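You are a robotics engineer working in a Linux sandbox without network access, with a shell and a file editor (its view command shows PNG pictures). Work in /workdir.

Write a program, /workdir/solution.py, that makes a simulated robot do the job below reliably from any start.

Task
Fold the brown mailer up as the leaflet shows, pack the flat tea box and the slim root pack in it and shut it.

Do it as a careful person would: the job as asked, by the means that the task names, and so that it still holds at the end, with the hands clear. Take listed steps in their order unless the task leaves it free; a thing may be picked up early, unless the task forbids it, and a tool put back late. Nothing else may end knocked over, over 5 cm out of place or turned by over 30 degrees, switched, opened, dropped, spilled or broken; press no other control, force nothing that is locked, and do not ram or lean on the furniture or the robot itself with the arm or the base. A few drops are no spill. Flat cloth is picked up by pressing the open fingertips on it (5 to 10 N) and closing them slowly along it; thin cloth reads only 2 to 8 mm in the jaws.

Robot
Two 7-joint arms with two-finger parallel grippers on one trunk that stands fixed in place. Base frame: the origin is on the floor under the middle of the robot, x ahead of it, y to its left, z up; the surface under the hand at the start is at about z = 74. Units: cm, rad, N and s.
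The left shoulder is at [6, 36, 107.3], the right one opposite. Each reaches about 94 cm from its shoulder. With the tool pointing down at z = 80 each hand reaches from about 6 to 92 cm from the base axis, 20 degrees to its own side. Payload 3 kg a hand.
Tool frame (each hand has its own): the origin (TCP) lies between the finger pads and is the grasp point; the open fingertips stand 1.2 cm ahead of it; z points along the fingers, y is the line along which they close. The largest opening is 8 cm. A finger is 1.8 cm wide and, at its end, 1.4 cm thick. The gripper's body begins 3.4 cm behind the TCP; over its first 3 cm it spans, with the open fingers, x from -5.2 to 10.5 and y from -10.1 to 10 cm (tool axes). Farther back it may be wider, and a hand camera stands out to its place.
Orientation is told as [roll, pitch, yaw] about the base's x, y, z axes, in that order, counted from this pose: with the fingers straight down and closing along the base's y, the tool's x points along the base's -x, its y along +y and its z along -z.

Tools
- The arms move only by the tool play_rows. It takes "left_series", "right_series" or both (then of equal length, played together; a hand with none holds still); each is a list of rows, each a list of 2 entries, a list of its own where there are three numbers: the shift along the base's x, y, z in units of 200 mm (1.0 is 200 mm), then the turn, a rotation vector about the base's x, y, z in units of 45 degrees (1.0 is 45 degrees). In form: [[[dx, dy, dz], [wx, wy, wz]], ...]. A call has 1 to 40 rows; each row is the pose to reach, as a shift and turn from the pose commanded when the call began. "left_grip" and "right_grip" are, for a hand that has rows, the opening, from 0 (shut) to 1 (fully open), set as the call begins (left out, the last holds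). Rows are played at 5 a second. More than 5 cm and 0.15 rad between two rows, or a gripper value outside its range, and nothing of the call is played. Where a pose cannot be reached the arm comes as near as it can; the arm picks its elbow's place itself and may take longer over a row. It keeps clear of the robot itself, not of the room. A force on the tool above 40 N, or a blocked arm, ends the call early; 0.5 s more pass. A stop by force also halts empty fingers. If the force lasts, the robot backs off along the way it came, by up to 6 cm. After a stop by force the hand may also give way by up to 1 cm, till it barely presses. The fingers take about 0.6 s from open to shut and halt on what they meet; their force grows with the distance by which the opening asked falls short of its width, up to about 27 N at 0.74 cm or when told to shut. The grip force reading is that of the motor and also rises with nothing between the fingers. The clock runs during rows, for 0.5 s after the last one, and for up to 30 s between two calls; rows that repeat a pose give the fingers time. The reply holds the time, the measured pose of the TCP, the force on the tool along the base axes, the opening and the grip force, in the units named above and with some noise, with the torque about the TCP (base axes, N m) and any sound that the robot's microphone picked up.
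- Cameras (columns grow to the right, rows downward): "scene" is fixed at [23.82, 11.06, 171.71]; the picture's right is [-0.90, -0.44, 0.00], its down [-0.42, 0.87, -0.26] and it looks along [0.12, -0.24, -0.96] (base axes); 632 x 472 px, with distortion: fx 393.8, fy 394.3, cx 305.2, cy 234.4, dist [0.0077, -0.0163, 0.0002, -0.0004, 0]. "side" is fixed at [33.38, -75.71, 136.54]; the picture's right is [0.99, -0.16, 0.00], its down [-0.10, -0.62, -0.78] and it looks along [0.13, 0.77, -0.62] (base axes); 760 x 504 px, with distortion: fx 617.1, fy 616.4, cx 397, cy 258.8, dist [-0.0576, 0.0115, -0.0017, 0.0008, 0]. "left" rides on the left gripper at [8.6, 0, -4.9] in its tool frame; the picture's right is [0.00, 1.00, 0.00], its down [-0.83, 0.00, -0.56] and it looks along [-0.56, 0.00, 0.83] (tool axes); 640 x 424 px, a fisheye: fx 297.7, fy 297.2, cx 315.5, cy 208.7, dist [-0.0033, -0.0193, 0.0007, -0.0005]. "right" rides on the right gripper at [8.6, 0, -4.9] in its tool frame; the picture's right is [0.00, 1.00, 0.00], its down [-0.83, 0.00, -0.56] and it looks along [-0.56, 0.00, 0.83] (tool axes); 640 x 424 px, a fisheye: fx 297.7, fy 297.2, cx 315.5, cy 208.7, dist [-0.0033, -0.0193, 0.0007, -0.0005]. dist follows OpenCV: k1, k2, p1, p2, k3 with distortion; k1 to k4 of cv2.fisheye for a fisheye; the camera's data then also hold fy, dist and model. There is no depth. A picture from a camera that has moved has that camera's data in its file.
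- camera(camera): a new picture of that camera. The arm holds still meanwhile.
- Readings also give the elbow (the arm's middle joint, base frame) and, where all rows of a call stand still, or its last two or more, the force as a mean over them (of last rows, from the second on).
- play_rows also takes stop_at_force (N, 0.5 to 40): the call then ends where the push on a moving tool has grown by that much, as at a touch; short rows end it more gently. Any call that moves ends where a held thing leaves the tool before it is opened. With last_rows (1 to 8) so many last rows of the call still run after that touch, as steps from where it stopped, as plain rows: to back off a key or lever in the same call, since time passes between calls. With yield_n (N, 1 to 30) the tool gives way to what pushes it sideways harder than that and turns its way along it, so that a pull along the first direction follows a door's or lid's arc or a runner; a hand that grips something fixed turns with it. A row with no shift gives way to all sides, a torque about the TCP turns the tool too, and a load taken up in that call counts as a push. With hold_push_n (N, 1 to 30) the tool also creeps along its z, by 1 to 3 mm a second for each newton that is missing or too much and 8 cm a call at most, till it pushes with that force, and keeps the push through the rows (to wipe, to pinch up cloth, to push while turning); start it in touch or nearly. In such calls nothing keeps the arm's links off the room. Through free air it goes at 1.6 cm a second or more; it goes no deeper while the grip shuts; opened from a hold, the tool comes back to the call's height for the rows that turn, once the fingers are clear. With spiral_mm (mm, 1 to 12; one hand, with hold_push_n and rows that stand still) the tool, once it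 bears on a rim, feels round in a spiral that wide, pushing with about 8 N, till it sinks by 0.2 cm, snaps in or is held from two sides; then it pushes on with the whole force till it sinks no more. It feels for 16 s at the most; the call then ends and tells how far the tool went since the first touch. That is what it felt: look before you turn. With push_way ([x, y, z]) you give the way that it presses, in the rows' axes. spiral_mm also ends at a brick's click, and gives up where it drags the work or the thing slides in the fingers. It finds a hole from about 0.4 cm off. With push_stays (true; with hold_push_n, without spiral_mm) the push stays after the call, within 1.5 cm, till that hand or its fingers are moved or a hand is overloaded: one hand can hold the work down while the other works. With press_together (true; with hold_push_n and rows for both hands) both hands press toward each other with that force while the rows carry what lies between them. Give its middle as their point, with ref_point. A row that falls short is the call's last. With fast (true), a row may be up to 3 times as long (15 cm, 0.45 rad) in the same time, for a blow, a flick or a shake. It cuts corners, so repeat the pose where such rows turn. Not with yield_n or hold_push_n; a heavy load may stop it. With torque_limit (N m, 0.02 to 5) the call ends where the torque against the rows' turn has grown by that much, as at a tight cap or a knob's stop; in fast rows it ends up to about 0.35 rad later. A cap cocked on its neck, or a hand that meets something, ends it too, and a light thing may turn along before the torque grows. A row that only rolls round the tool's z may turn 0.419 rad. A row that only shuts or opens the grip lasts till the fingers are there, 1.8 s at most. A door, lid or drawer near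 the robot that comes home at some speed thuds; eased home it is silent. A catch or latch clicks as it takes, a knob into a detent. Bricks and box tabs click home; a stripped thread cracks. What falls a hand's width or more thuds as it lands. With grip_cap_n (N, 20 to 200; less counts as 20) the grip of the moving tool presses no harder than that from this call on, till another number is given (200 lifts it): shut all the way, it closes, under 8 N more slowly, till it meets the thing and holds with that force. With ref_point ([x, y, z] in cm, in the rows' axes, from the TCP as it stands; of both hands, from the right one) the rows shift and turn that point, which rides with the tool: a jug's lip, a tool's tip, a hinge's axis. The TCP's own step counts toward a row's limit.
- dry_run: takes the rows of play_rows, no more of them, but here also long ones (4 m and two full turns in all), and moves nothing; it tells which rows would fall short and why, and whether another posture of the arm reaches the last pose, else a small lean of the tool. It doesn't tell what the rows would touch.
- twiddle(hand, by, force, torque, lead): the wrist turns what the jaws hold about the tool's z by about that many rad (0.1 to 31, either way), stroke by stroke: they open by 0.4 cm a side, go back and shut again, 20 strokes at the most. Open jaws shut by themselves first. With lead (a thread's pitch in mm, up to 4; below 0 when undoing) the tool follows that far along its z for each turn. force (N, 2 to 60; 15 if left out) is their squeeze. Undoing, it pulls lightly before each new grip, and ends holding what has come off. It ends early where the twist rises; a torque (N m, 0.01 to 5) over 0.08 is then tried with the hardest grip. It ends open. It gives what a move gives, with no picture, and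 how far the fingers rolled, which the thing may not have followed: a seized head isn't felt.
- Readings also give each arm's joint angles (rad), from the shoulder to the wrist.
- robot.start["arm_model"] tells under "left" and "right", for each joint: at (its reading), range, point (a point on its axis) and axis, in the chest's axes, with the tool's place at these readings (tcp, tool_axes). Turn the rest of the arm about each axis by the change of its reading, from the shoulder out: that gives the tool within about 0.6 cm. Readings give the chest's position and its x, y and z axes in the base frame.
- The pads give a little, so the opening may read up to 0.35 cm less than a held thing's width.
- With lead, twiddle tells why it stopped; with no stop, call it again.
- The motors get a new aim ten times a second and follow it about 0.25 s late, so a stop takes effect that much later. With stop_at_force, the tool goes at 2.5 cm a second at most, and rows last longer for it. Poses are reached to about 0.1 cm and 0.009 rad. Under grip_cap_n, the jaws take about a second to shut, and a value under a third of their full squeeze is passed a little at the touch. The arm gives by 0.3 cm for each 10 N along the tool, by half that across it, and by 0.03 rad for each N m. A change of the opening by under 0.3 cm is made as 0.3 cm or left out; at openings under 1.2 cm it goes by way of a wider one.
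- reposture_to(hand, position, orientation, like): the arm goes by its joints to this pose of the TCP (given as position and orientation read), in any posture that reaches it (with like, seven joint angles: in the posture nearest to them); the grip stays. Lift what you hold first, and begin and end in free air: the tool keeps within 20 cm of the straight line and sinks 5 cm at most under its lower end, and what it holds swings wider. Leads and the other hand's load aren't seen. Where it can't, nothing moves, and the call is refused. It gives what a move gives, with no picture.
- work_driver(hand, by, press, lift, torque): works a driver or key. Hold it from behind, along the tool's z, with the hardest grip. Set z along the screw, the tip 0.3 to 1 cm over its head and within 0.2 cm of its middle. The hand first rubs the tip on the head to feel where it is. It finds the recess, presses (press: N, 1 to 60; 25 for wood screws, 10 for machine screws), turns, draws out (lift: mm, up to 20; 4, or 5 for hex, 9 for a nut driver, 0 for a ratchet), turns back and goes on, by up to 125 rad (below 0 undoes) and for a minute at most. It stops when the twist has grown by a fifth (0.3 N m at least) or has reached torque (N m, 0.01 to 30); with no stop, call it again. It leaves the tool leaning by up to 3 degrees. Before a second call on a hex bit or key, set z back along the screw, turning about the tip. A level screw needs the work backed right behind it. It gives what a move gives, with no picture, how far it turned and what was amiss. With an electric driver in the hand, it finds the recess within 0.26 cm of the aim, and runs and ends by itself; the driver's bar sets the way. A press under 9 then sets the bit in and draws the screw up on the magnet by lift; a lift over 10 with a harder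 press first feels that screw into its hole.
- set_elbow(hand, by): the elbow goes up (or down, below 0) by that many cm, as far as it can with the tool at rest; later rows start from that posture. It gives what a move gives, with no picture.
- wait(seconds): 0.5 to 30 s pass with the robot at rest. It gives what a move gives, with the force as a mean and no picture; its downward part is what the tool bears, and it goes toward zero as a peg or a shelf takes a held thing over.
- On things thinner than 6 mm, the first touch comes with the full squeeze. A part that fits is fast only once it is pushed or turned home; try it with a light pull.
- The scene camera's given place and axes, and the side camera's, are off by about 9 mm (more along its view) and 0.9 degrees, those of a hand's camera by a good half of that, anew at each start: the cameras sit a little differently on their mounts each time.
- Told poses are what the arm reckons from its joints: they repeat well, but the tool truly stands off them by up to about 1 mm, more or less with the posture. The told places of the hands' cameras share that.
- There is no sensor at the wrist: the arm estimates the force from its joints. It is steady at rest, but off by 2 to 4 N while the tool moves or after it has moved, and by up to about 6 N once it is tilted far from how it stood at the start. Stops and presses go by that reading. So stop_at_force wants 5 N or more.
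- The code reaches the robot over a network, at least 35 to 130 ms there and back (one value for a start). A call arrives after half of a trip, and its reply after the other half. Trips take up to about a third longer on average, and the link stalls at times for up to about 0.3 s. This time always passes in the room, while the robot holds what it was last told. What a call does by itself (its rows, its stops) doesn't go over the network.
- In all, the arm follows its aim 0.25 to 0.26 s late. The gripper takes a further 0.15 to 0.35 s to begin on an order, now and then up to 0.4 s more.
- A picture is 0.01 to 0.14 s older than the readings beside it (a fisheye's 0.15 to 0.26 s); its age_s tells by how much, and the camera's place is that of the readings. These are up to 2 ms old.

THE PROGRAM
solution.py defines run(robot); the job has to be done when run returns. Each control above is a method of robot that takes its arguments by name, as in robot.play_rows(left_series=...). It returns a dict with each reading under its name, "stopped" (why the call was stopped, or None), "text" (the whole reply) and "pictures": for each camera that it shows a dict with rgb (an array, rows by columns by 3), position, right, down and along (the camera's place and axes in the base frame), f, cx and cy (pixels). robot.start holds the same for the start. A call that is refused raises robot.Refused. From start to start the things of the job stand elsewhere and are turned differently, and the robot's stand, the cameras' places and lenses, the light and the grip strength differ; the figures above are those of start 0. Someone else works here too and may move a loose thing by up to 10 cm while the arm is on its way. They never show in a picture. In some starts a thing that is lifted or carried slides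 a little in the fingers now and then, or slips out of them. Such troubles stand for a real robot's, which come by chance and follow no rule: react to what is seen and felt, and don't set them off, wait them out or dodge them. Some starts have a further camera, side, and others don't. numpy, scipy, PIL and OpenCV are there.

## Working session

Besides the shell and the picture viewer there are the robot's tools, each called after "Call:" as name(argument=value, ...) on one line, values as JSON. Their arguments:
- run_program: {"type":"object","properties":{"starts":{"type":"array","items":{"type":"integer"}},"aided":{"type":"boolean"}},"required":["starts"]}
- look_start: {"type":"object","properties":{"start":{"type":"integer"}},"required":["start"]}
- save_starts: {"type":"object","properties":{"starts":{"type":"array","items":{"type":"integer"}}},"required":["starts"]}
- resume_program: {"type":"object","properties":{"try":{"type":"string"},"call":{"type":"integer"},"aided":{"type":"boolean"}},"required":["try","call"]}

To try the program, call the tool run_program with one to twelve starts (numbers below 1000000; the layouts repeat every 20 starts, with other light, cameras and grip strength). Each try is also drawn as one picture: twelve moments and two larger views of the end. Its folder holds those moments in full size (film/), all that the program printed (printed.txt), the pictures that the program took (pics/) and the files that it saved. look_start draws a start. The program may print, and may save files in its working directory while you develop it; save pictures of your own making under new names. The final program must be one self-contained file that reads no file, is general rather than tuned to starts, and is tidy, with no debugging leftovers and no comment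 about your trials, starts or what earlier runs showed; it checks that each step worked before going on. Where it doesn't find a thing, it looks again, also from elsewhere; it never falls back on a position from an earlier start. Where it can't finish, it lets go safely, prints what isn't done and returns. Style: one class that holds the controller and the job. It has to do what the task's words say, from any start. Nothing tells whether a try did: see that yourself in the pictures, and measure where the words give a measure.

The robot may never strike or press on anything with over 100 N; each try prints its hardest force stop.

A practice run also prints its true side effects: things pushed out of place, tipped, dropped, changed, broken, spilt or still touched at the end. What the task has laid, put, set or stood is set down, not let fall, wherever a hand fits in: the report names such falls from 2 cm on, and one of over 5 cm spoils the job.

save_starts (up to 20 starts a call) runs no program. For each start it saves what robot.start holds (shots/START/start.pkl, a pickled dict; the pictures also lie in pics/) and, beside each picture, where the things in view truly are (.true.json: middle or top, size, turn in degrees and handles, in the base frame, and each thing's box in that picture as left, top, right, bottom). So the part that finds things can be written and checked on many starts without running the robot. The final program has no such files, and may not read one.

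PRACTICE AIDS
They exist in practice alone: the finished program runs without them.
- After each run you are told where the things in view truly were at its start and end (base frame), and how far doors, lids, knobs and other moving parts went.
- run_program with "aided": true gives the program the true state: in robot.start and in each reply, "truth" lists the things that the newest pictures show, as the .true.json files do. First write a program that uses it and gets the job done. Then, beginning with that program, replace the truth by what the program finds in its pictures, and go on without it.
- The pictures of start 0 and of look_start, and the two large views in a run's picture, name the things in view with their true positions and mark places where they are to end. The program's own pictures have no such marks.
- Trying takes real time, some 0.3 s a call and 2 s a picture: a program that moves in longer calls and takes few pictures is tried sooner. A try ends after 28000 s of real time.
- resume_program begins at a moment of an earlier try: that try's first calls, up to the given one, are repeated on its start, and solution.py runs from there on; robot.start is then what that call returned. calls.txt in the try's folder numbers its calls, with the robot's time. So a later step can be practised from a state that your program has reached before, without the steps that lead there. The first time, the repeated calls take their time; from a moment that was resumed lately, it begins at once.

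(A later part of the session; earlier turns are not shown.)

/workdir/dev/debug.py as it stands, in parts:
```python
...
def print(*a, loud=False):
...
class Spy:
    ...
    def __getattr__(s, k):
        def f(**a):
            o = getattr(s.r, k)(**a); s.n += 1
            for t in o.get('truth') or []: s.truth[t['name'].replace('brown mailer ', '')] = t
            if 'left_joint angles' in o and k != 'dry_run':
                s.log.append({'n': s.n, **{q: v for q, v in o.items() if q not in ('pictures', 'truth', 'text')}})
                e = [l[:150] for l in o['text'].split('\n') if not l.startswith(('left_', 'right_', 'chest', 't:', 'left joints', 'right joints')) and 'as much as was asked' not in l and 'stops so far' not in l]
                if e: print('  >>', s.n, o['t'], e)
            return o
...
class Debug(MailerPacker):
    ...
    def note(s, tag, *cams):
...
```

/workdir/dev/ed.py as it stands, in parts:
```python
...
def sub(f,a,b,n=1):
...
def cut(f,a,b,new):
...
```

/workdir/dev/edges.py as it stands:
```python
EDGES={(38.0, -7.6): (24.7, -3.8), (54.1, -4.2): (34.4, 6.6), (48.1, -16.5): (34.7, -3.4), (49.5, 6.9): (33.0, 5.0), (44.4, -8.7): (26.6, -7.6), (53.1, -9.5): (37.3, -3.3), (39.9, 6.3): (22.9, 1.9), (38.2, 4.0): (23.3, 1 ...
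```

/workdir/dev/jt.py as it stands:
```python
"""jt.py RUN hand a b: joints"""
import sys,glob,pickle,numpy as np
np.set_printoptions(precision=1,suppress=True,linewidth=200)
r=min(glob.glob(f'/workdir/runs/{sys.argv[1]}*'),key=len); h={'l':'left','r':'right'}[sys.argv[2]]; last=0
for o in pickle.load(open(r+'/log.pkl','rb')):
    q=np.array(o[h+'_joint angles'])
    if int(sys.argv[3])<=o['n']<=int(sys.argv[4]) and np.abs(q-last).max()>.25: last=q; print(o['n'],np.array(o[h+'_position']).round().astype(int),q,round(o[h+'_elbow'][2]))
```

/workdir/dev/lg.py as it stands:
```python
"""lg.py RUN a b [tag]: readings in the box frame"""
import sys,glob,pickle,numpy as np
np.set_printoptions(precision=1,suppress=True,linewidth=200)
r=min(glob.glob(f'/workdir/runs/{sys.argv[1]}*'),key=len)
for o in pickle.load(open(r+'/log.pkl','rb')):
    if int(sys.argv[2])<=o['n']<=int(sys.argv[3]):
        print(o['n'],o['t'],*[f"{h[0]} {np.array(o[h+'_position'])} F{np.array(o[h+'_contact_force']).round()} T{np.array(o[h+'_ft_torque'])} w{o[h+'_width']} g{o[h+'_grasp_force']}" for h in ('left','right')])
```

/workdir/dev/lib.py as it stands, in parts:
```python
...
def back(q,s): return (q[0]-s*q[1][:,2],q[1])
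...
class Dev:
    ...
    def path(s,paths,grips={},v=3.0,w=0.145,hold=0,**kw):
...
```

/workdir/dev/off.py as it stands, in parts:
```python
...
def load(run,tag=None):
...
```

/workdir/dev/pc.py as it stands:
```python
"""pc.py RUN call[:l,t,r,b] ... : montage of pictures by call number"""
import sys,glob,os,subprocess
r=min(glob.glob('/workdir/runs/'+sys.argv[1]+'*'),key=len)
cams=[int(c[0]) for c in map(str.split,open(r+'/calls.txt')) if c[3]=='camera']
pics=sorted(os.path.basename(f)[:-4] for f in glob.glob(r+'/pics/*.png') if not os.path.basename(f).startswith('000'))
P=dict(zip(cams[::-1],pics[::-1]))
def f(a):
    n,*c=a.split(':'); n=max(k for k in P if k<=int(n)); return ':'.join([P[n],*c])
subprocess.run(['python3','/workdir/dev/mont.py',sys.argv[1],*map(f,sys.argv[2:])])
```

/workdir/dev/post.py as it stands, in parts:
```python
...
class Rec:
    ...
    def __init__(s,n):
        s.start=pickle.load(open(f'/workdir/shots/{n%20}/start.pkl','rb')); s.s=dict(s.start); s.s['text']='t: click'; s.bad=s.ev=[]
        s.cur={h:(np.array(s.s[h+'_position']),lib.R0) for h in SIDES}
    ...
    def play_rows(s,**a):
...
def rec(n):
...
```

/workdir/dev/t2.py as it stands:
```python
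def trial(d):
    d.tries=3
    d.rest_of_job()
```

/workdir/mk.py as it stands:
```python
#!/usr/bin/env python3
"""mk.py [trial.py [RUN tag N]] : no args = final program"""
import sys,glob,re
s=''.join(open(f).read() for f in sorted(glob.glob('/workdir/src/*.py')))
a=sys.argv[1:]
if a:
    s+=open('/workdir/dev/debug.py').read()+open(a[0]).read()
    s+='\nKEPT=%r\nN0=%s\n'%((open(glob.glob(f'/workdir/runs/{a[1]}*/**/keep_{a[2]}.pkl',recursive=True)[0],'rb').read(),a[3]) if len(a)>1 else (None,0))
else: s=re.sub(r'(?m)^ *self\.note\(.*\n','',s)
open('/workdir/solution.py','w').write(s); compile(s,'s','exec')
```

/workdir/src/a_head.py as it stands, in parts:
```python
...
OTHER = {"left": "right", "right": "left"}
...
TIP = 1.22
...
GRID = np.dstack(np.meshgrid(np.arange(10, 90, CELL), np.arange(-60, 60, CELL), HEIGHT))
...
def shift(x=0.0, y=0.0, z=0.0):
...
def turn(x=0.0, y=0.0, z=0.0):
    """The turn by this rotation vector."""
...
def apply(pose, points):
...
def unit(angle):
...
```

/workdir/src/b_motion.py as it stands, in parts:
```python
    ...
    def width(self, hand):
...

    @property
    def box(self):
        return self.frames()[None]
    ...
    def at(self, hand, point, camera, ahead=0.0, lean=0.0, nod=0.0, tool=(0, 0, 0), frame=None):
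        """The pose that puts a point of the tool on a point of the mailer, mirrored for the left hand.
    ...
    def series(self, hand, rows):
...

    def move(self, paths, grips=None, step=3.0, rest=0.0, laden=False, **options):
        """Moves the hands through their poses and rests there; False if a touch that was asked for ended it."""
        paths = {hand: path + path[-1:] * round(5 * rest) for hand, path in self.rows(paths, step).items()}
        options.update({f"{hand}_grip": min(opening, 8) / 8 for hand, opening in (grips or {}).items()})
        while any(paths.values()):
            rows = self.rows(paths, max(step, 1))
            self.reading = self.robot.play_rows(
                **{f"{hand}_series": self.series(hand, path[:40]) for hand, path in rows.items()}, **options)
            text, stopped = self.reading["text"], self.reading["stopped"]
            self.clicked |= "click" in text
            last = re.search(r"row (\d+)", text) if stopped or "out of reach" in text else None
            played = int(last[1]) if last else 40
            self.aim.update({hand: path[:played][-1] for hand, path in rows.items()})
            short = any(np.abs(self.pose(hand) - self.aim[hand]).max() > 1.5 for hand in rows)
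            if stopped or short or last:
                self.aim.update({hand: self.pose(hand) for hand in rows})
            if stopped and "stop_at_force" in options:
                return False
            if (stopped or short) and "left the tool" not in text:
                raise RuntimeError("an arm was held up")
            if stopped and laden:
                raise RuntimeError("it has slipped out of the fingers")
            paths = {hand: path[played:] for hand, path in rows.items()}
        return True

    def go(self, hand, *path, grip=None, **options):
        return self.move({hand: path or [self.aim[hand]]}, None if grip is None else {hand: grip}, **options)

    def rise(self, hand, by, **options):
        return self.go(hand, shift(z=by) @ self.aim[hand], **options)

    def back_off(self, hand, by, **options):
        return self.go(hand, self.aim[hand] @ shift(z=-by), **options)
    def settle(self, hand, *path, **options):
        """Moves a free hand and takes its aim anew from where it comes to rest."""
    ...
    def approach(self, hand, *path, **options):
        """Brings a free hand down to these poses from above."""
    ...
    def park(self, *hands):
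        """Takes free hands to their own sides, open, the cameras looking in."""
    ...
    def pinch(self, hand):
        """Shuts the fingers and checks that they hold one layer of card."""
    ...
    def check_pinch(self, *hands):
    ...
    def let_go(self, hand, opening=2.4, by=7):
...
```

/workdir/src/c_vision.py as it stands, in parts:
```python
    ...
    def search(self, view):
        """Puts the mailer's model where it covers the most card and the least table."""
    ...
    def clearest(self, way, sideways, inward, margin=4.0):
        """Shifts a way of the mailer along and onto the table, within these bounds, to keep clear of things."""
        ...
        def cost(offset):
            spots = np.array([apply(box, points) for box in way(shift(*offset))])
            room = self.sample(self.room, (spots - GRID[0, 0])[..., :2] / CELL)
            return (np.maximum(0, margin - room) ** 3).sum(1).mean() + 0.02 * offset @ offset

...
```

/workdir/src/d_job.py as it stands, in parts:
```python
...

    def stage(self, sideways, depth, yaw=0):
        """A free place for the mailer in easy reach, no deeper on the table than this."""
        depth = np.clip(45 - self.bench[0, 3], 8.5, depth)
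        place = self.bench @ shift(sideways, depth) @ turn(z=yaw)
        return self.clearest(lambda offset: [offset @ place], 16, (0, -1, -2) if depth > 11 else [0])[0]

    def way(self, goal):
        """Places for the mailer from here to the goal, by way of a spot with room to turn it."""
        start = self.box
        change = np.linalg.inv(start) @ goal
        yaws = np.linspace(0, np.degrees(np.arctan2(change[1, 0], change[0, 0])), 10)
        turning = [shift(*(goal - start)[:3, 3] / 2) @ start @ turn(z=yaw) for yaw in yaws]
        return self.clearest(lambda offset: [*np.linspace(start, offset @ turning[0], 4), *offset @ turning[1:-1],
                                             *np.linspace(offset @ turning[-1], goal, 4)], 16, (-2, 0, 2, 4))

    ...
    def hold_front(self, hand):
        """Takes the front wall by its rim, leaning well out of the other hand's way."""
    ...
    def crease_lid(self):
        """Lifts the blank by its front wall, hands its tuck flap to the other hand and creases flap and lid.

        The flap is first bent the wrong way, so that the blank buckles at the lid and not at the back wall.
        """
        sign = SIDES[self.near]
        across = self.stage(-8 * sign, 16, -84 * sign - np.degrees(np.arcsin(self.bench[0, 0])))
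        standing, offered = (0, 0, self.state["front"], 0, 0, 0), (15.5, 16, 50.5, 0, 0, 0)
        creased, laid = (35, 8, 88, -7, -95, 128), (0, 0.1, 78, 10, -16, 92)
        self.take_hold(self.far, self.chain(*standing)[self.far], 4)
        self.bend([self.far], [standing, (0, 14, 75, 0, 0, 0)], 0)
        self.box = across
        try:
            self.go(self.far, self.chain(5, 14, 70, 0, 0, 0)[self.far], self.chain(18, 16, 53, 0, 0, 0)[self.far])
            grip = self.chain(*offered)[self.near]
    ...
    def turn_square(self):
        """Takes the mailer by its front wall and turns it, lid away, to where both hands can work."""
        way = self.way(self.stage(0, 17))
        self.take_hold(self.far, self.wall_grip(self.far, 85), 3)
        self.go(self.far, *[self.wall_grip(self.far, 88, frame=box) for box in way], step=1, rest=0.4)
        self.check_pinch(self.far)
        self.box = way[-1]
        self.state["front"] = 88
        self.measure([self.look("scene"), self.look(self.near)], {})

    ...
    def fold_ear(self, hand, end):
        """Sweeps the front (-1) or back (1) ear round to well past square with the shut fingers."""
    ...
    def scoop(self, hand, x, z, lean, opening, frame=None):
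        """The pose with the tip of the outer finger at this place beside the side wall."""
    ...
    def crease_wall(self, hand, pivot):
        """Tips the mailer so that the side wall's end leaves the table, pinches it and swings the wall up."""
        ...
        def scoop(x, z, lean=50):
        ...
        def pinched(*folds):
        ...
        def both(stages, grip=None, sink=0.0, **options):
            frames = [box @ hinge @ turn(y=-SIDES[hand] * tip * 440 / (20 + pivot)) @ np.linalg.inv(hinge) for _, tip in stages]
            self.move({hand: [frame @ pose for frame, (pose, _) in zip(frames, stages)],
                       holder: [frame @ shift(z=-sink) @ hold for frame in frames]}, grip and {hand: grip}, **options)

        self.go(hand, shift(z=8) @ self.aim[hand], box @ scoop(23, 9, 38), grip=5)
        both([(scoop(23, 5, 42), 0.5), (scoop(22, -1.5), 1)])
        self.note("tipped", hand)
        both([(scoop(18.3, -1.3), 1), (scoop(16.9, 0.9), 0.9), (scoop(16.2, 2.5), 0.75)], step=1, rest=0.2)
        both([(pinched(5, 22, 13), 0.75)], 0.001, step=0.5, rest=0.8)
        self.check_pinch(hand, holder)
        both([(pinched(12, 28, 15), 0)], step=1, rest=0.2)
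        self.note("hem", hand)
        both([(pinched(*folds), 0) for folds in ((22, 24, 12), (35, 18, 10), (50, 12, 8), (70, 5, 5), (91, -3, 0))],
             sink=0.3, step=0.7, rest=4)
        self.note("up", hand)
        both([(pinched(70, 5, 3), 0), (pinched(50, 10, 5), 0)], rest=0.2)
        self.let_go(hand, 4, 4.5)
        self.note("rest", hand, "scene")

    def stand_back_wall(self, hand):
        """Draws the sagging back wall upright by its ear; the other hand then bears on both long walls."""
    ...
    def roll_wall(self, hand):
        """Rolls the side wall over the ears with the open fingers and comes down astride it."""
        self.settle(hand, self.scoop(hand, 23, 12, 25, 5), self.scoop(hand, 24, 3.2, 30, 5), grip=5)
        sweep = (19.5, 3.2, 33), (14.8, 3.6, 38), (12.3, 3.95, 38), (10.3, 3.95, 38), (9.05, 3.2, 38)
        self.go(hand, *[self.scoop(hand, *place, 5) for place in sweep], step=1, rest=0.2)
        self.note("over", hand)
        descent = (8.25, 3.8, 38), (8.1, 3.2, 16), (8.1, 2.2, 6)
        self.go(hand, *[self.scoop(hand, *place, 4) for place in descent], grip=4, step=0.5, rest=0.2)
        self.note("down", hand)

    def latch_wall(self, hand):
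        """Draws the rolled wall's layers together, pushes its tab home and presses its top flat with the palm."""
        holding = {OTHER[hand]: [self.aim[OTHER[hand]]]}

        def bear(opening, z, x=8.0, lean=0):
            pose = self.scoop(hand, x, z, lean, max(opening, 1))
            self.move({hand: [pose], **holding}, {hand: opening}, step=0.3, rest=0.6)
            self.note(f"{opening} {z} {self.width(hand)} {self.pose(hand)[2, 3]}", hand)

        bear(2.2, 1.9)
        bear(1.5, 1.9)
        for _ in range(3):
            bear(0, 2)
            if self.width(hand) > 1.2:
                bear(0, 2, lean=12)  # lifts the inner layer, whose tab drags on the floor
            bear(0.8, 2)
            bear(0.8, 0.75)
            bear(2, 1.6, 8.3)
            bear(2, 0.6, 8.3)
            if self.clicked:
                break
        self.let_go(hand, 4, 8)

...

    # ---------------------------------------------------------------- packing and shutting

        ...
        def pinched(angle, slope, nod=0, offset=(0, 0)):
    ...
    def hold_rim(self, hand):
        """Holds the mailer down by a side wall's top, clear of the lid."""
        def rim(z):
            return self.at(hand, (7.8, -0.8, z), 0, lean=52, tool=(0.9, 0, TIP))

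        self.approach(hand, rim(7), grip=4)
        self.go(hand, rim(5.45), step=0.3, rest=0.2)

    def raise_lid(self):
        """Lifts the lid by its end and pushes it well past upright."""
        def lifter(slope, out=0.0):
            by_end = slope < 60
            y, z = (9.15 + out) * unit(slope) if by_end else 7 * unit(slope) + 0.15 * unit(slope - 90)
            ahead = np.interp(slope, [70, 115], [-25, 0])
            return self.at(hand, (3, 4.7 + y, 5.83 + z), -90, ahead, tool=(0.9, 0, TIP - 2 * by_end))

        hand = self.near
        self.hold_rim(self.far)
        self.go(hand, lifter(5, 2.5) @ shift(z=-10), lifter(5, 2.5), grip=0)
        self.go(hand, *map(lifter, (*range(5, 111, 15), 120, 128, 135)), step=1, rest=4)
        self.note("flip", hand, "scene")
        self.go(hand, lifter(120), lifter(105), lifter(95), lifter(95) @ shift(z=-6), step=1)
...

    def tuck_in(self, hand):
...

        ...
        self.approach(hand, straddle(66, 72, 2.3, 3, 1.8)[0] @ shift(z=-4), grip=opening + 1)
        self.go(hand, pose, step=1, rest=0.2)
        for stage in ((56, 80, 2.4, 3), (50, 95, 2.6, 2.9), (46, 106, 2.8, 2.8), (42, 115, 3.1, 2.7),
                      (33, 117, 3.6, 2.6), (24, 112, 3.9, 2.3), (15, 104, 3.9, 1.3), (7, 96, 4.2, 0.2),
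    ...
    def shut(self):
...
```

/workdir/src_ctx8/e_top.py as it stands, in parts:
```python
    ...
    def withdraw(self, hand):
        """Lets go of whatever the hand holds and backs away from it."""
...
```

View /workdir/v/m.png

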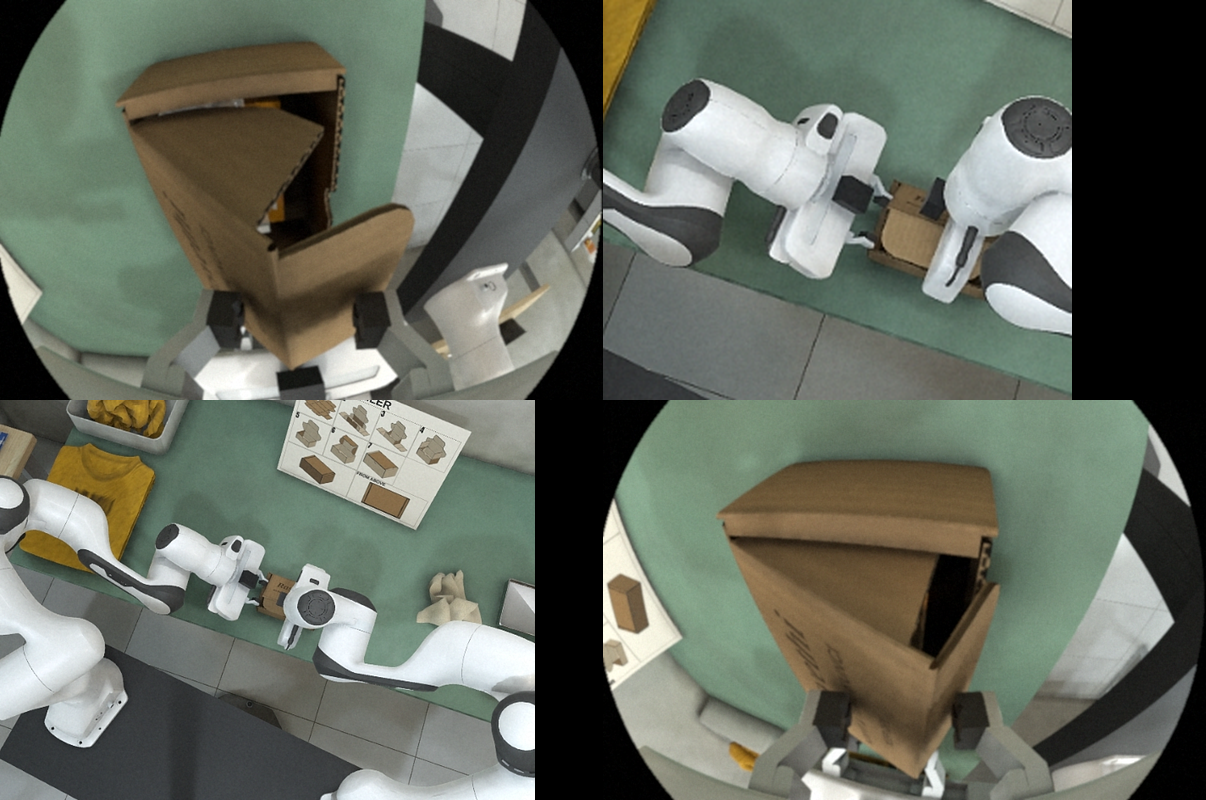

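```bash
cd /workdir && python3 dev/pc.py 079_start10 228:180,80,420,260 231; cat dev/off.py | head -50; python3 dev/jt.py 079_start9 r 165 200; python3 dev/lg.py 079_start9 183 190 | sed 's/ T\[[^]]*\]//g'; python3 dev/j2.py 079
```

```text
import sys,time,glob,os; sys.path.insert(0,'/workdir/dev')
from geo import pickle,truth,Image,loadpic
exec(''.join(open(f).read() for f in sorted(glob.glob('/workdir/src/*.py'))))
np.set_printoptions(precision=2,suppress=True,linewidth=200)
class Stub:
    Refused=KeyError
    def __init__(s,n): s.start=pickle.load(open(f'/workdir/shots/{n%20}/start.pkl','rb'))
def load(run,tag=None):
    r=glob.glob(f'/workdir/runs/{run}')[0]; p=MailerPacker(Stub(int(r.split('start')[1])))
    if tag: p.__dict__.update(pickle.load(open(f'{r}/keep_{tag}.pkl','rb')))
    p.pic=lambda n:(lambda f:p.digest(f[:-4].split('_')[-1],loadpic(f)))(glob.glob(f'{r}/pics/{n:03d}_*.png')[0])
    p.nums=sorted({int(os.path.basename(f).split('_')[0]) for f in glob.glob(f'{r}/pics/*.png')})[1:]
    return p
def show(ims,n=2):
    ims=[np.uint8(np.clip(i,0,255)) for i in ims]; ims=[np.dstack([i]*3) if i.ndim==2 else i for i in ims]
    h=max(i.shape[0] for i in ims); w=max(i.shape[1] for i in ims)
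    M=np.zeros((h*((len(ims)+n-1)//n),w*min(n,len(ims)),3),np.uint8)
    for k,i in enumerate(ims): M[k//n*h:k//n*h+i.shape[0],k%n*w:k%n*w+i.shape[1]]=i
    Image.fromarray(M).save('/workdir/v/m.png')
def overlay(p,v):
    im=np.array(v['rgb']).copy()
    for r in p.rims(): cv2.polylines(im,[np.rint(p.project(v,r[:,:,0].mean(1))*8).astype(np.int32,order='C')],True,(0,0,255),1,cv2.LINE_AA,3)
    return im
def bycall(run,keep):
    p=load(run); r='/workdir/runs/'+run; p.__dict__.update(pickle.load(open(f'/workdir/runs/{keep[0]}/keep_{keep[1]}.pkl','rb')))
    cams=[int(c[0]) for c in map(str.split,open(r+'/calls.txt')) if c[3]=='camera']; P=dict(zip(cams[::-1],sorted({int(os.path.basename(f).split('_')[0]) for f in glob.glob(f'{r}/pics/*.png')}-{0})[::-1]))
    p.at_call=lambda n:p.pic(P[max(k for k in P if k<=n)]); p.cams=cams; p.log={o['n']:o for o in pickle.load(open(r+'/log.pkl','rb'))}; return p
MailerPacker.note=lambda s,*a:None
165 [ 47 -40 101] [-1.8  1.2  1.9  2.5 -1.   1.4 -0.7] 123
172 [ 31 -15  86] [-1.3  1.   1.5  2.8 -1.2  0.9 -0.1] 123
173 [38 -7 78] [-0.7  1.1  1.2  2.5 -1.6  0.8  0.2] 119
177 [ 47 -16  86] [-1.3  1.1  1.3  2.6 -1.6  0.5 -0.2] 120
178 [42 -7 78] [-0.8  1.2  1.2  2.4 -1.7  1.   0.2] 115
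180 [ 41 -14  78] [-1.1  1.2  1.1  2.6 -2.2  0.8  0.2] 115
182 [ 38 -22  85] [-0.6  0.4  0.4  2.6 -2.  -0.6  1.9] 133
185 [ 39 -15  84] [-0.6  0.5  0.6  2.6 -1.7 -0.4  1.7] 131
187 [ 38 -16  79] [-0.6  0.7  0.6  2.7 -1.2 -0.3  1.1] 128
189 [39 -9 84] [-0.7  0.4  1.2  2.6 -0.8  0.5  1.4] 135
191 [ 39 -14  83] [-0.8  0.5  1.   2.8 -1.1 -0.   1.2] 132
193 [ 39 -16  87] [-1.3  0.6  1.4  2.8 -1.   0.2  1.1] 132
196 [ 38 -23  79] [-1.1  0.6  0.9  2.9 -0.6 -0.1  0.4] 130
197 [40 -9 80] [-0.6  0.7  0.9  2.8 -0.4 -0.3  0.6] 127
183 373.4 l [36.   5.8 79.6] F[ 1. -4.  0.] w0.27 g36.9 r [ 38.1 -20.5  83.1] F[-0. -1.  2.] w5.03 g0.1
185 375.9 l [35.9  5.4 79.5] F[ 2. -0.  1.] w0.27 g37.1 r [ 38.7 -14.6  83.9] F[-2. -2. -1.] w5.03 g0.1
186 378.3 l [35.9  4.8 79.6] F[  4. -20.   2.] w0.27 g36.6 r [ 38.5 -15.9  82.6] F[-3. 21. -0.] w0.27 g36.5
187 379.9 l [35.8  4.  78.9] F[  2. -14.   1.] w0.27 g37.4 r [ 38.4 -16.4  79. ] F[-1. 11.  2.] w0.27 g37.1
189 387.7 l [35.8  4.3 78.6] F[-0. -1.  0.] w0.27 g36.8 r [39.3 -8.6 84.5] F[ 1. -3.  1.] w0.27 g37.0
079_start1 l  [0 j2=-0.3]
079_start1 r  [0 j2=-0.3] [2 j2=-0.3]
079_start10 l  [0 j2=-0.3] [2 j2=-0.4]
079_start10 r  [0 j2=-0.3]
079_start3 l  [0 j2=-0.3] [2 j2=-0.4] [3 m4:0.11] [4 j2=0.3 m4:0.07 m5:0.02 m6:-0.00] [6 j2=0.3] [8 m4:0.06]
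079_start3 r  [0 j2=-0.3]
079_start6 l  [0 j2=-0.3] [2 j2=0.3] [3 j2=-0.6]
079_start6 r  [0 j2=-0.3] [1 j2=-0.7] [2 j2=-1.0 m7:0.00]
079_start9 l  [0 j2=-0.3] [2 j2=-0.4]
079_start9 r  [0 j2=-0.3] [1 j2=0.3] [2 j2=-0.9 m4:0.12 m7:0.01] [4 m6:0.02] [8 j2=0.3]
```

View /workdir/v/m.png

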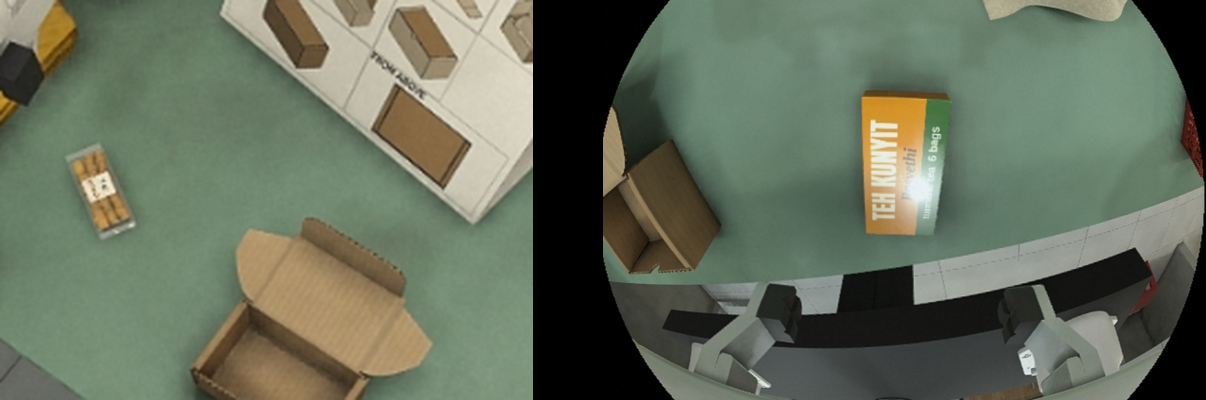

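```bash
cd /workdir && sed -n '/^def one/,/^if __name__/p' dev/fake.py | cut -c1-220; python3 - <<'E'
import sys; sys.path.insert(0,'/workdir/dev'); sys.argv=['x']
import post,numpy as np
from post import *
for n in range(20):
    r=rec(n); leaf=np.linalg.inv(r[3]); b=r[2]
    p=apply(leaf,[[-20,0,-14],[20,0,-14],[0,0,14]])
    sys.stdout.write(f"{n} {str(b)[:60] if not hasattr(b,'shape') else b[0,3].round()} {p.round().astype(int).tolist()}\n")
E
rm -f notes.txt
```

```text
def one(n):
    T=truth(n); m=T['brown mailer']; ex,ey=EDGES[tuple(m['centre'][:2])]; bench=shift(ex,0,74)@turn(z=ey-90); F=Fake(n)
    lf=T.get('leaflet') or {'centre':[ex+52,m['centre'][1],87.3],'yaw':ey-90}
    F.leaf=np.linalg.inv(shift(*lf['centre'])@turn(z=lf['yaw'])@turn(x=-28))
    P={k:shift(*T[t]['centre'])@turn(z=T[t]['yaw']) for k,t in (('root pack','slim root pack'),('tea box','flat tea box'))}
    room=np.min([(np.abs(apply(np.linalg.inv(P[k]),GRID)[...,:2])-np.array(GOODS[k])/2).max(2) for k in P]+[37-apply(np.linalg.inv(bench),GRID)[...,1]],0).astype(np.float32)
    class D(Debug):
        quiet=True
        def look(s,c): return {'camera':c}
        def search(s,v,*a):
            if s.bench is None: s.state.update(x=m['centre'][0],y=m['centre'][1],yaw=m['yaw'])
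        def fit(s,*a,**k): return 500
        def in_sight(s,*a): return True
        def measure(s,v,folds): s.state.update(folds)
        def patch(s,*a): return np.zeros((2,2,2))
        def track(s,v,k,poses,*a):
            return poses[0] if len(poses)<2 else s.box
        def ground(s,*a): return 0
        def find_edge(s,*a): return bench
        def map_room(s,*a): s.room=room
        def find_good(s,v,k): return P[k]
        def keep(s,t): s.marks=getattr(s,'marks',[])+[(round(s.state['x']),round(s.state['y']))]
    for k,v in OVER.items(): setattr(D,k,v)
    d=D(F); trial(d); return F.bad,d.robot.log,d.marks,F.leaf
OVER={}
if __name__=='__main__':
0 [(38, -8), (33, -7), (39, 7), (41, -5), (41, -5), (41, -5),  [[71, 13, 75], [69, -27, 75], [83, -8, 100]]
1 [(54, -4), (43, -1), (44, 9), (45, -2), (45, -2), (45, -2),  [[78, 15, 75], [82, -25, 75], [93, -3, 100]]
2 [(48, -16), (43, -10), (45, 0), (44, -11), (44, -11), (44, - [[81, 15, 75], [86, -24, 75], [97, -3, 100]]
3 [(50, 7), (41, 10), (45, 3), (42, 11), (42, 11), (42, 11), ( [[77, 26, 75], [80, -14, 75], [92, 7, 100]]
4 [(44, -9), (34, -8), (41, 4), (41, -8), (41, -8), (41, -8),  [[76, 3, 75], [62, -35, 75], [81, -21, 100]]
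5 [(53, -10), (45, -9), (46, 2), (46, -4), (46, -4), (46, -4), [[84, 11, 75], [82, -29, 75], [96, -10, 100]]
6 [(40, 6), (31, 2), (37, -8), (40, 5), (40, 5), (40, 5), (40, [[65, 21, 75], [74, -18, 75], [83, 4, 100]]
7 [(38, 4), (32, 4), (37, -8), (40, 2), (40, 2), (40, 2), (40, [[70, 24, 75], [65, -16, 75], [81, 3, 100]]
8 [(48, 3), (36, -4), (43, 7), (43, -1), (43, -1), (43, -1), ( [[75, 23, 75], [73, -17, 75], [87, 3, 100]]
9 [(38, 3), (32, 0), (36, -10), (41, 0), (41, 0), (41, 0), (41 [[78, 25, 75], [66, -14, 75], [85, 2, 100]]
10 [(49, 8), (42, 11), (45, -4), (45, 10), (45, 10), (45, 10),  [[79, 28, 75], [79, -12, 75], [92, 8, 100]]
11 [(47, -12), (41, -10), (45, 1), (43, -9), (43, -9), (43, -9) [[78, 8, 75], [77, -32, 75], [91, -12, 100]]
12 [(46, -14), (44, -10), (45, -6), (44, -10), (44, -10), (44,  [[86, 9, 75], [77, -30, 75], [94, -14, 100]]
13 [(45, 14), (35, 17), (41, 2), (43, 14), (43, 14), (43, 14),  [[72, 33, 75], [74, -7, 75], [86, 14, 100]]
14 [(44, -5), (32, -3), (37, 8), (40, -1), (40, -1), (40, -1),  [[63, 20, 75], [72, -19, 75], [80, 4, 100]]
15 [(36, 11), (33, 8), (39, -6), (41, 8), (41, 8), (41, 8), (41 [[72, 36, 75], [68, -4, 75], [83, 15, 100]]
16 [(38, -3), (36, -2), (43, 6), (44, -4), (44, -4), (44, -4),  [[73, 4, 75], [74, -36, 75], [87, -16, 100]]
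17 [(39, -2), (33, 4), (40, -7), (42, 1), (42, 1), (42, 1), (42 [[76, 26, 75], [73, -14, 75], [88, 5, 100]]
18 [(42, 3), (31, -4), (37, 7), (40, 1), (40, 1), (40, 1), (40, [[69, 23, 75], [68, -17, 75], [81, 3, 100]]
19 [(56, -10), (46, -7), (47, 7), (46, -6), (46, -6), (46, -6), [[85, 10, 75], [82, -30, 75], [96, -11, 100]]
```

```bash
cd /workdir && python3 - <<'E'
exec(open('/workdir/dev/ed.py').read())
sub('dev/fake.py',"[37-apply(np.linalg.inv(bench),GRID)[...,1]]","[(np.abs(apply(np.linalg.inv(shift(*lf['centre'])@turn(z=lf['yaw'])),GRID)[...,:2])-[20,7]).max(2)]")
cut(D,'        depth = np.clip(45 - self.bench','    def way(','''        depth = np.clip(46 - self.bench[0, 3], 8.5, depth)
        place = self.bench @ shift(sideways, depth) @ turn(z=yaw)
        return self.clearest(lambda offset: [offset @ place], 16, -np.arange(np.clip(depth - 10, 1, 7)))[0]

''')
sub(D,'self.stage(-8 * sign, 16,','self.stage(-8 * sign, 20,')
sub(D,'self.stage(0, 17)','self.stage(0, 22)')
E
./mk.py dev/t2.py && python3 dev/post.py 2>&1 | grep -v hull; python3 - <<'E'
import pickle,numpy as np
N,E,Q,M=pickle.load(open('/tmp/post.pkl','rb'))
for l,n in enumerate(N):
    I=[i for i,e in enumerate(E[l]) if e[0].startswith(('crease_lid','fold_back'))]
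    J=[i for i,e in enumerate(E[l]) if e[0].startswith(('crease_wall','fold_ear','roll_wall'))]
    print(n,M[l][2],M[l][3],*[f"{max(Q[h][K,l,0,3].max() for h in Q):.2f}" for K in (I,J)],end=' | ')
E
```

```text
time 813.8 calls 295
park@rest_of_job:1159 r lim x1 4:0.09/4
crease_lid:654 l lim x9 3:-0.00/2 7:-0.00/2 6:-0.00/2
crease_lid:654 r lim x12 0:-0.00/2 1:-0.00/2 2:-0.00/2
hold_front:619 r lim x1 4:0.10/4
pick_up:884 l lim x1 6:0.08/4
pick_up:891 l lim x1 6:0.08/4
carry_in:908 l lim x1 6:0.08/4
hold_rim:982 l lim x1 16:0.09/2
hold_rim:983 l lim x1 16:0.08/2
raise_lid:995 r leaf x1 14:2.73/48
raise_lid:1000 l lim x1 16:0.09/2
shut:1037 l lim x1 16:0.09/2
hold_rim:982 r lim x1 17:0.10/2
hold_rim:983 r lim x1 17:0.08/2
raise_lid:995 l leaf x3 7:1.88/46 15:2.54/46 6:2.64/48
raise_lid:996 l leaf x1 7:2.58/46
0 (45, 7) (46, -4) 2.77 2.70 | 1 (45, 9) (45, -2) 2.66 2.71 | 2 (46, 0) (44, -11) 2.63 2.79 | 3 (46, 3) (43, 11) 2.66 2.85 | 4 (47, 4) (40, -8) 2.74 2.93 | 5 (46, 1) (46, -5) 2.63 2.71 | 6 (43, -7) (45, 4) 2.83 2.71 | 7 (41, -8) (45, 2) 2.81 2.68 | 8 (46, 8) (40, -4) 2.74 2.85 | 9 (41, -10) (46, 1) 2.84 2.70 | 10 (46, -4) (46, 9) 2.64 2.70 | 11 (46, 1) (43, -9) 2.66 2.80 | 12 (46, -6) (45, -11) 2.65 2.79 | 13 (46, 1) (45, 13) 2.69 2.78 | 14 (40, 8) (45, -2) 2.81 2.68 | 15 (44, -7) (46, 1) 2.76 2.66 | 16 (47, 6) (46, -2) 2.76 2.71 | 17 (46, -7) (46, -1) 2.79 2.66 | 18 (43, 8) (44, 3) 2.82 2.70 | 19 (47, 7) (46, -6) 2.61 2.71 | 
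```

```bash
cd /workdir && python3 - <<'E'
exec(open('/workdir/dev/ed.py').read())
cut(D,'    def stage(self','    def way(','''    def stage(self, sideways, deepest, yaw=0):
        """A free place for the mailer in easy reach, no deeper on the table than this."""
        depth = np.clip(46 - self.bench[0, 3], 8.5, deepest)
        place = self.bench @ shift(sideways, depth) @ turn(z=yaw)
        inward = [y for y in range(-6, 5) if min(depth, 10) <= depth + y <= deepest]
        return self.clearest(lambda offset: [offset @ place], 16, inward)[0]

''')
sub(D,'self.stage(0, 22)','self.stage(0, 21.5)')
sub(C,'.sum(1).mean() + 0.02 * offset @ offset','.sum(1).mean() + 0.02 * offset @ offset + 0.3 * min(0, offset[0]) ** 2')
sub(C,'''            return (np.maximum(0, margin - room) ** 3).sum(1).mean() + 0.02 * offset @ offset + 0.3 * min(0, offset[0]) ** 2
''','''            cramped = 0.02 * offset @ offset + 0.3 * min(0, offset[0]) ** 2
            return (np.maximum(0, margin - room) ** 3).sum(1).mean() + cramped
''')
E
./mk.py dev/t2.py && python3 dev/post.py 2>&1 | grep -v hull | grep -v '/2'; cat > dev/stg.py <<'E'
import pickle,numpy as np
N,E,Q,M=pickle.load(open('/tmp/post.pkl','rb'))
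for l,n in enumerate(N):
    I=[i for i,e in enumerate(E[l]) if e[0].startswith(('crease_lid','fold_back'))]
    J=[i for i,e in enumerate(E[l]) if e[0].startswith(('crease_wall','fold_ear','roll_wall'))]
    print(n,*M[l][2],*M[l][3],*[f"{max(Q[h][K,l,0,3].max() for h in Q):.2f}" for K in (I,J)],end=' | ')
E
python3 dev/stg.py; python3 dev/jt.py 079_start3 l 160 200;  python3 dev/jt.py 078_start12 r 180 190;  python3 dev/jt.py 079_start10 l 100 122; python3 dev/jt.py 079_start6 l 108 122
```

```text
time 813.8 calls 295
park@rest_of_job:1161 r lim x1 1:-39.16/4
pick_up:886 l lim x1 6:0.08/4
pick_up:893 l lim x1 6:0.08/4
carry_in:910 l lim x1 6:0.08/4
raise_lid:998 r lim x1 1:-27.43/4
raise_lid:1000 r lim x1 1:-26.71/4
raise_lid:997 l leaf x2 7:2.32/46 15:2.54/46
0 45 7 46 -4 2.77 2.70 | 1 45 9 49 0 2.66 2.62 | 2 47 0 44 -11 2.63 2.79 | 3 47 3 42 11 2.66 2.88 | 4 47 4 41 -8 2.74 2.90 | 5 47 1 46 -5 2.61 2.71 | 6 43 -7 44 4 2.83 2.72 | 7 42 -6 45 2 2.81 2.69 | 8 46 8 49 2 2.74 2.59 | 9 43 -8 45 1 2.84 2.71 | 10 46 -4 47 9 2.64 2.67 | 11 47 2 43 -9 2.66 2.80 | 12 49 -5 45 -11 2.62 2.79 | 13 47 1 47 11 2.69 2.71 | 14 42 2 45 -2 2.81 2.69 | 15 44 -7 46 1 2.76 2.66 | 16 47 6 46 -2 2.76 2.71 | 17 46 -7 46 -1 2.79 2.66 | 18 43 8 44 3 2.82 2.69 | 19 47 7 47 -6 2.61 2.68 | 160 [42 18 84] [-1.1  0.6  1.3  2.6 -1.1  0.7  1.3] 132
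162 [ 47  40 101] [-1.8  1.2  1.9  2.5 -1.1  1.5 -0.7] 122
169 [37 18 84] [-1.2  0.6  1.2  3.  -0.5 -0.1 -1.1] 131
170 [37 14 79] [-0.7  0.7  0.8  2.9 -0.4 -0.3 -1.1] 128
183 [37 16 80] [-1.1  1.   0.8  2.9 -0.6 -0.3 -1.3] 120
187 [37 14 79] [-0.7  0.7  0.8  2.9 -0.4 -0.3 -1.1] 128
181 [40 -4 79] [-0.9  1.4  1.1  2.5 -1.9  0.5  0.1] 109
182 [40 -6 80] [-1.   1.5  1.   2.5 -2.1  0.3  0. ] 105
100 [ 47  40 101] [-1.9  1.1  1.9  2.5 -1.   1.4 -0.7] 123
103 [38 24 86] [-1.5  1.1  1.5  2.7 -1.2  1.1 -0.5] 120
104 [43 16 78] [-1.1  1.2  1.2  2.5 -1.6  1.  -0.2] 116
108 [53 25 86] [-1.4  1.4  1.3  2.4 -1.4  0.8 -0.7] 112
109 [47 16 78] [-1.   1.3  1.3  2.4 -1.7  1.1 -0.2] 113
111 [48 23 77] [-1.4  1.3  1.1  2.5 -2.   0.7 -0.4] 111
113 [45 31 85] [-1.8  1.4  1.3  2.6 -1.1  0.8  0.5] 112
118 [45 26 79] [-1.5  1.3  1.1  2.6 -1.3  0.6  0.7] 111
120 [45 18 84] [-1.1  1.   1.4  2.5 -1.3  1.   1.3] 124
122 [45 23 83] [-1.4  1.2  1.3  2.6 -1.3  0.7  0.9] 116
108 [41 11 78] [-0.7  0.9  1.1  2.5 -1.5  0.7  0. ] 124
110 [42 18 77] [-1.   0.9  1.   2.6 -2.1  0.4  0.3] 123
112 [39 26 85] [-1.8  1.3  1.3  2.8 -1.3  0.7  0.7] 114
115 [39 19 84] [-1.6  1.3  1.1  2.8 -1.4  0.5  0.9] 111
119 [39 12 84] [-1.   1.   1.4  2.6 -1.4  1.   1.5] 122
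121 [39 18 83] [-1.4  1.2  1.2  2.7 -1.6  0.7  1.2] 116
```

```bash
cd /workdir && python3 - <<'E'
exec(open('/workdir/dev/ed.py').read())
sub(D,'[offset @ place], 16, inward)[0]','[offset @ place], 16, inward, margin=2.5)[0]')
sub(C,'0.3 * min(0, offset[0]) ** 2','0.5 * min(0, offset[0]) ** 2')
E
./mk.py dev/t2.py && python3 dev/post.py 2>&1 | grep -v hull | grep -v '/2'; python3 dev/stg.py; python3 - <<'E'
import pickle,numpy as np
np.set_printoptions(precision=2,suppress=True,linewidth=200)
N,E,Q,M=pickle.load(open('/tmp/post.pkl','rb'))
print()
W={}
for l,n in enumerate(N):
    for h in Q:
        q=Q[h][:len(E[l]),l,0]
        for i,e in enumerate(E[l]):
            if h in e[3] and abs(q[i,5])<.15 and not e[0].startswith('park'): W.setdefault(e[0],set()).add(n)
print({k:len(v) for k,v in W.items()})
E
```

```text
time 812.2 calls 295
pick_up:886 l lim x1 6:0.08/4
pick_up:893 l lim x1 6:0.08/4
carry_in:910 l lim x1 6:0.08/4
raise_lid:997 r leaf x1 14:2.73/48
raise_lid:997 l leaf x2 7:2.10/46 15:2.45/46
raise_lid:998 l leaf x1 7:2.80/46
0 45 7 46 -2 2.77 2.69 | 1 45 9 46 -1 2.66 2.69 | 2 46 2 45 -10 2.63 2.76 | 3 47 1 42 11 2.66 2.88 | 4 47 5 46 -8 2.75 2.75 | 5 47 3 46 -2 2.61 2.68 | 6 43 -7 44 2 2.83 2.70 | 7 43 -8 45 0 2.81 2.68 | 8 46 7 47 1 2.75 2.63 | 9 42 -10 45 -1 2.82 2.73 | 10 46 -6 49 7 2.64 2.61 | 11 47 4 45 -9 2.66 2.74 | 12 48 -3 45 -7 2.62 2.75 | 13 47 -1 48 1 2.69 2.63 | 14 43 4 45 0 2.80 2.68 | 15 45 -8 46 0 2.75 2.65 | 16 47 6 46 -2 2.76 2.71 | 17 46 -7 46 1 2.79 2.67 | 18 43 8 44 2 2.84 2.68 | 19 47 7 47 -5 2.60 2.67 | 
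{'crease_lid:656': 7, 'fold_back:682': 13, 'fold_back:684': 16, 'fold_back:685': 11, 'crease_lid:660': 5, 'fold_wing:963': 1}
```

```bash
cd /workdir && python3 - <<'E'
exec(open('/workdir/dev/ed.py').read())
sub(D,'range(-6, 5)','range(-6, 7)')
cut(B,'    def move(self','    def go(self','''    def move(self, paths, grips=None, step=3.0, rest=0.0, laden=False, **options):
        """Moves the hands through their poses and rests there; False if a touch that was asked for ended it.

        A slow move goes on after a jolt that has passed, and so does any move that fell a little short.
        """
        paths = {hand: path + path[-1:] * round(5 * rest) for hand, path in self.rows(paths, step).items()}
        options.update({f"{hand}_grip": min(opening, 8) / 8 for hand, opening in (grips or {}).items()})
        upsets = 0
        while any(paths.values()):
            rows = self.rows(paths, max(step, 1))
            self.reading = self.robot.play_rows(
                **{f"{hand}_series": self.series(hand, path[:40]) for hand, path in rows.items()}, **options)
            text, stopped = self.reading["text"], self.reading["stopped"]
            self.clicked |= "click" in text
            upset = bool(stopped) or "out of reach" in text
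            played = max(int(last[1]), 1) if upset and (last := re.search(r"row (\\d+)", text)) else 40
            self.aim.update({hand: path[:played][-1] for hand, path in rows.items()})
            short = any(np.abs(self.pose(hand) - self.aim[hand]).max() > 1.5 for hand in rows)
            if upset or short:
                self.aim.update({hand: self.pose(hand) for hand in rows})
                upsets += 1
            if stopped and "stop_at_force" in options:
                return False
            slipped = "left the tool" in text
            if slipped and laden:
                raise RuntimeError("it has slipped out of the fingers")
            if upsets > 2 or not slipped and (short or stopped and (step > 0.3 or laden)):
                raise RuntimeError("an arm was held up")
            paths = {hand: path[played:] or path[-1:] * bool(stopped) for hand, path in rows.items()}
        return True

''')
sub(B,'''    @property
    def box(self):''','''    def force(self, hand):
        return np.linalg.norm(self.reading[f"{hand}_contact_force"])

    @property
    def box(self):''')
sub(D,'''        both([(pinched(5, 22, 13), 0.75)], 0.001, step=0.5, rest=0.8)
        self.check_pinch(hand, holder)
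''','''        both([(pinched(5, 22, 13), 0.75)], 0.9, step=0.5, rest=0.6)
        self.pinch(hand)
        self.check_pinch(holder)
''')
sub(D,'''        self.note("over", hand)
''','''        self.note("over", hand)
        if self.force(hand) > 18:
            raise RuntimeError("the wall does not roll")
''')
cut(D,'    def latch_wall','    # ---------------------------------------------------------------- packing','''    def behind_lid(self, hand, slope, out=0.0, x=3.0):
        """The pose of shut fingers that push the open lid: by its end while it lies low, else on its back."""
        by_end = slope < 60
        y, z = (9.15 + out) * unit(slope) if by_end else 7 * unit(slope) + 0.15 * unit(slope - 90)
        ahead = np.interp(slope, [70, 115], [-25, 0])
        return self.at(hand, (x, 4.7 + y, 5.83 + z), -90, ahead, 6 * (x - 3), tool=(0.9, 0, TIP - 2 * by_end))

    def square_up(self, hand):
        """Sets the front wall upright and props the back wall by the lid, while the other hand has the side wall."""
        self.withdraw(hand)
        self.hold_front(hand)
        self.let_go(hand, 2.2)
        self.park(hand)
        self.settle(hand, self.behind_lid(hand, 5, 3, 5) @ shift(z=-10), self.behind_lid(hand, 5, 3, 5), grip=0)
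        self.go(hand, self.behind_lid(hand, 5, -0.1, 5), step=0.3, rest=0.4)
        self.note("square", hand, "scene")

    def latch_wall(self, hand):
        """Draws the rolled wall's layers together and pushes its tab home with the palm."""
        holder = OTHER[hand]

        def bear(opening, z, x=8.0, lean=0):
            pose = self.scoop(hand, x, z, lean, max(opening, 1))
            self.move({hand: [pose], holder: [self.aim[holder]]}, {hand: opening}, step=0.3, rest=0.6)
            self.note(f"{opening} {z} {self.width(hand)} {self.pose(hand)[2, 3]}", hand)

        def close():
            bear(0, 2)
            if self.width(hand) > 1.2:
                bear(0, 2, lean=12)  # lifts the inner layer, whose tab drags on the floor
            bear(0.8, 2)

        self.clicked = False
        bear(2.2, 1.9)
        bear(1.5, 1.9)
        bear(1.5, 2, 8.2)
        for tries in range(3):
            close()
            if tries == 1:
                self.square_up(holder)
            bear(0.8, 0.75)
            if self.clicked:
                break
        bear(2, 1.6, 8.3)
        bear(2, 0.7, 8.3)
        self.let_go(hand, 4, 8)

    def flatten_top(self, hand):
        """Presses a locked wall's top level with the palm."""
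        self.approach(hand, self.scoop(hand, 9, 2.2, 0, 3), grip=3)
        self.go(hand, self.scoop(hand, 9, 0.7, 0, 3), step=0.3, rest=0.6)
        self.note("flat", hand)
        self.back_off(hand, 8)

    def lock_side(self, hand):
        """Folds a side's ears in and its wall over them, while the other hand holds the mailer."""
        holder, raised = OTHER[hand], self.state[f"{hand} outer"]
        sagging = hand == self.near and raised < 75
        if sagging:
            self.turn_square()
        else:
            self.hold_front(holder)
        if raised < 25:
            for end in (-1, 1):
                self.fold_ear(hand, end)
            self.crease_wall(hand, 20 if sagging else 8)
        if sagging:
            self.stand_back_wall(hand)
        self.roll_wall(hand)
        self.latch_wall(hand)
        self.withdraw(holder)
        self.park(hand)
        if raised < 75 and not self.clicked:
            raise RuntimeError("the tab did not click home")
        if hand == self.far:
            self.flatten_top(holder)

''')
cut(D,'        def lifter(slope','        self.hold_rim(self.far)','''        hand = self.near
        lifter = partial(self.behind_lid, hand)
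''')
sub(D,'''        self.go(hand, rim(5.45), step=0.3, rest=0.2)
''','''        self.note("overrim", hand)
        self.go(hand, rim(5.45), step=0.3, rest=0.2)
        self.note("rim", hand)
''')
sub(D,'''        self.go(hand, pose, step=1, rest=0.2)
        for stage''','''        self.note("above", hand, OTHER[hand])
        self.go(hand, pose, step=1, rest=0.2)
        self.note("66", hand, OTHER[hand])
        for stage''')
sub('dev/debug.py',"            o = getattr(s.r, k)(**a); s.n += 1\n","            if s.n > 1100: raise ValueError('too many calls')\n            o = getattr(s.r, k)(**a); s.n += 1\n")
E
./mk.py dev/t2.py && sed "s/'t: click'/'t: x'/" dev/post.py > dev/post2.py && python3 dev/post2.py 1 3 6 7 4 2>&1 | grep -v hull | grep -E 'square|latch|withdraw'; python3 dev/post.py 3 4 6 | grep -v hull| grep -E 'flatten|withdraw'; python3 dev/stg.py; cat > dev/t5.py <<'E'
def trial(d):
    d.shut()
E
./mk.py dev/t5.py 079_start1/ 9 349; ls runs/079_start1/keep_9.pkl
```

```text
withdraw:1116 r lim x1 3:-3.08/4
withdraw:1117 r lim x1 3:-6.17/4
square_up:810 l leaf x2 7:2.01/46 6:2.51/48
square_up:810 r lim x1 3:-7.76/2
square_up:810 r leaf x2 7:0.71/46 4:2.25/46
square_up:811 l leaf x2 7:2.24/46 6:2.74/48
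square_up:811 r lim x1 3:-4.11/4
square_up:811 r leaf x2 7:0.94/46 4:2.48/46
3 47 1 51 15 2.66 2.64 | 4 47 5 46 -8 2.75 2.75 | 6 43 -7 44 2 2.83 2.70 | runs/079_start1/keep_9.pklTraceback (most recent call last):
  File "/workdir/./mk.py", line 8, in <module>
    s+='\nKEPT=%r\nN0=%s\n'%((open(glob.glob(f'/workdir/runs/{a[1]}*/**/keep_{a[2]}.pkl',recursive=True)[0],'rb').read(),a[3]) if len(a)>1 else (None,0))
                                   ~~~~~~~~~~~~~~~~~~~~~~~~~~~~~~~~~~~~~~~~~~~~~~~~~~~~~~~~~~~~~~~~~~~~~^^^
IndexError: list index out of range
```

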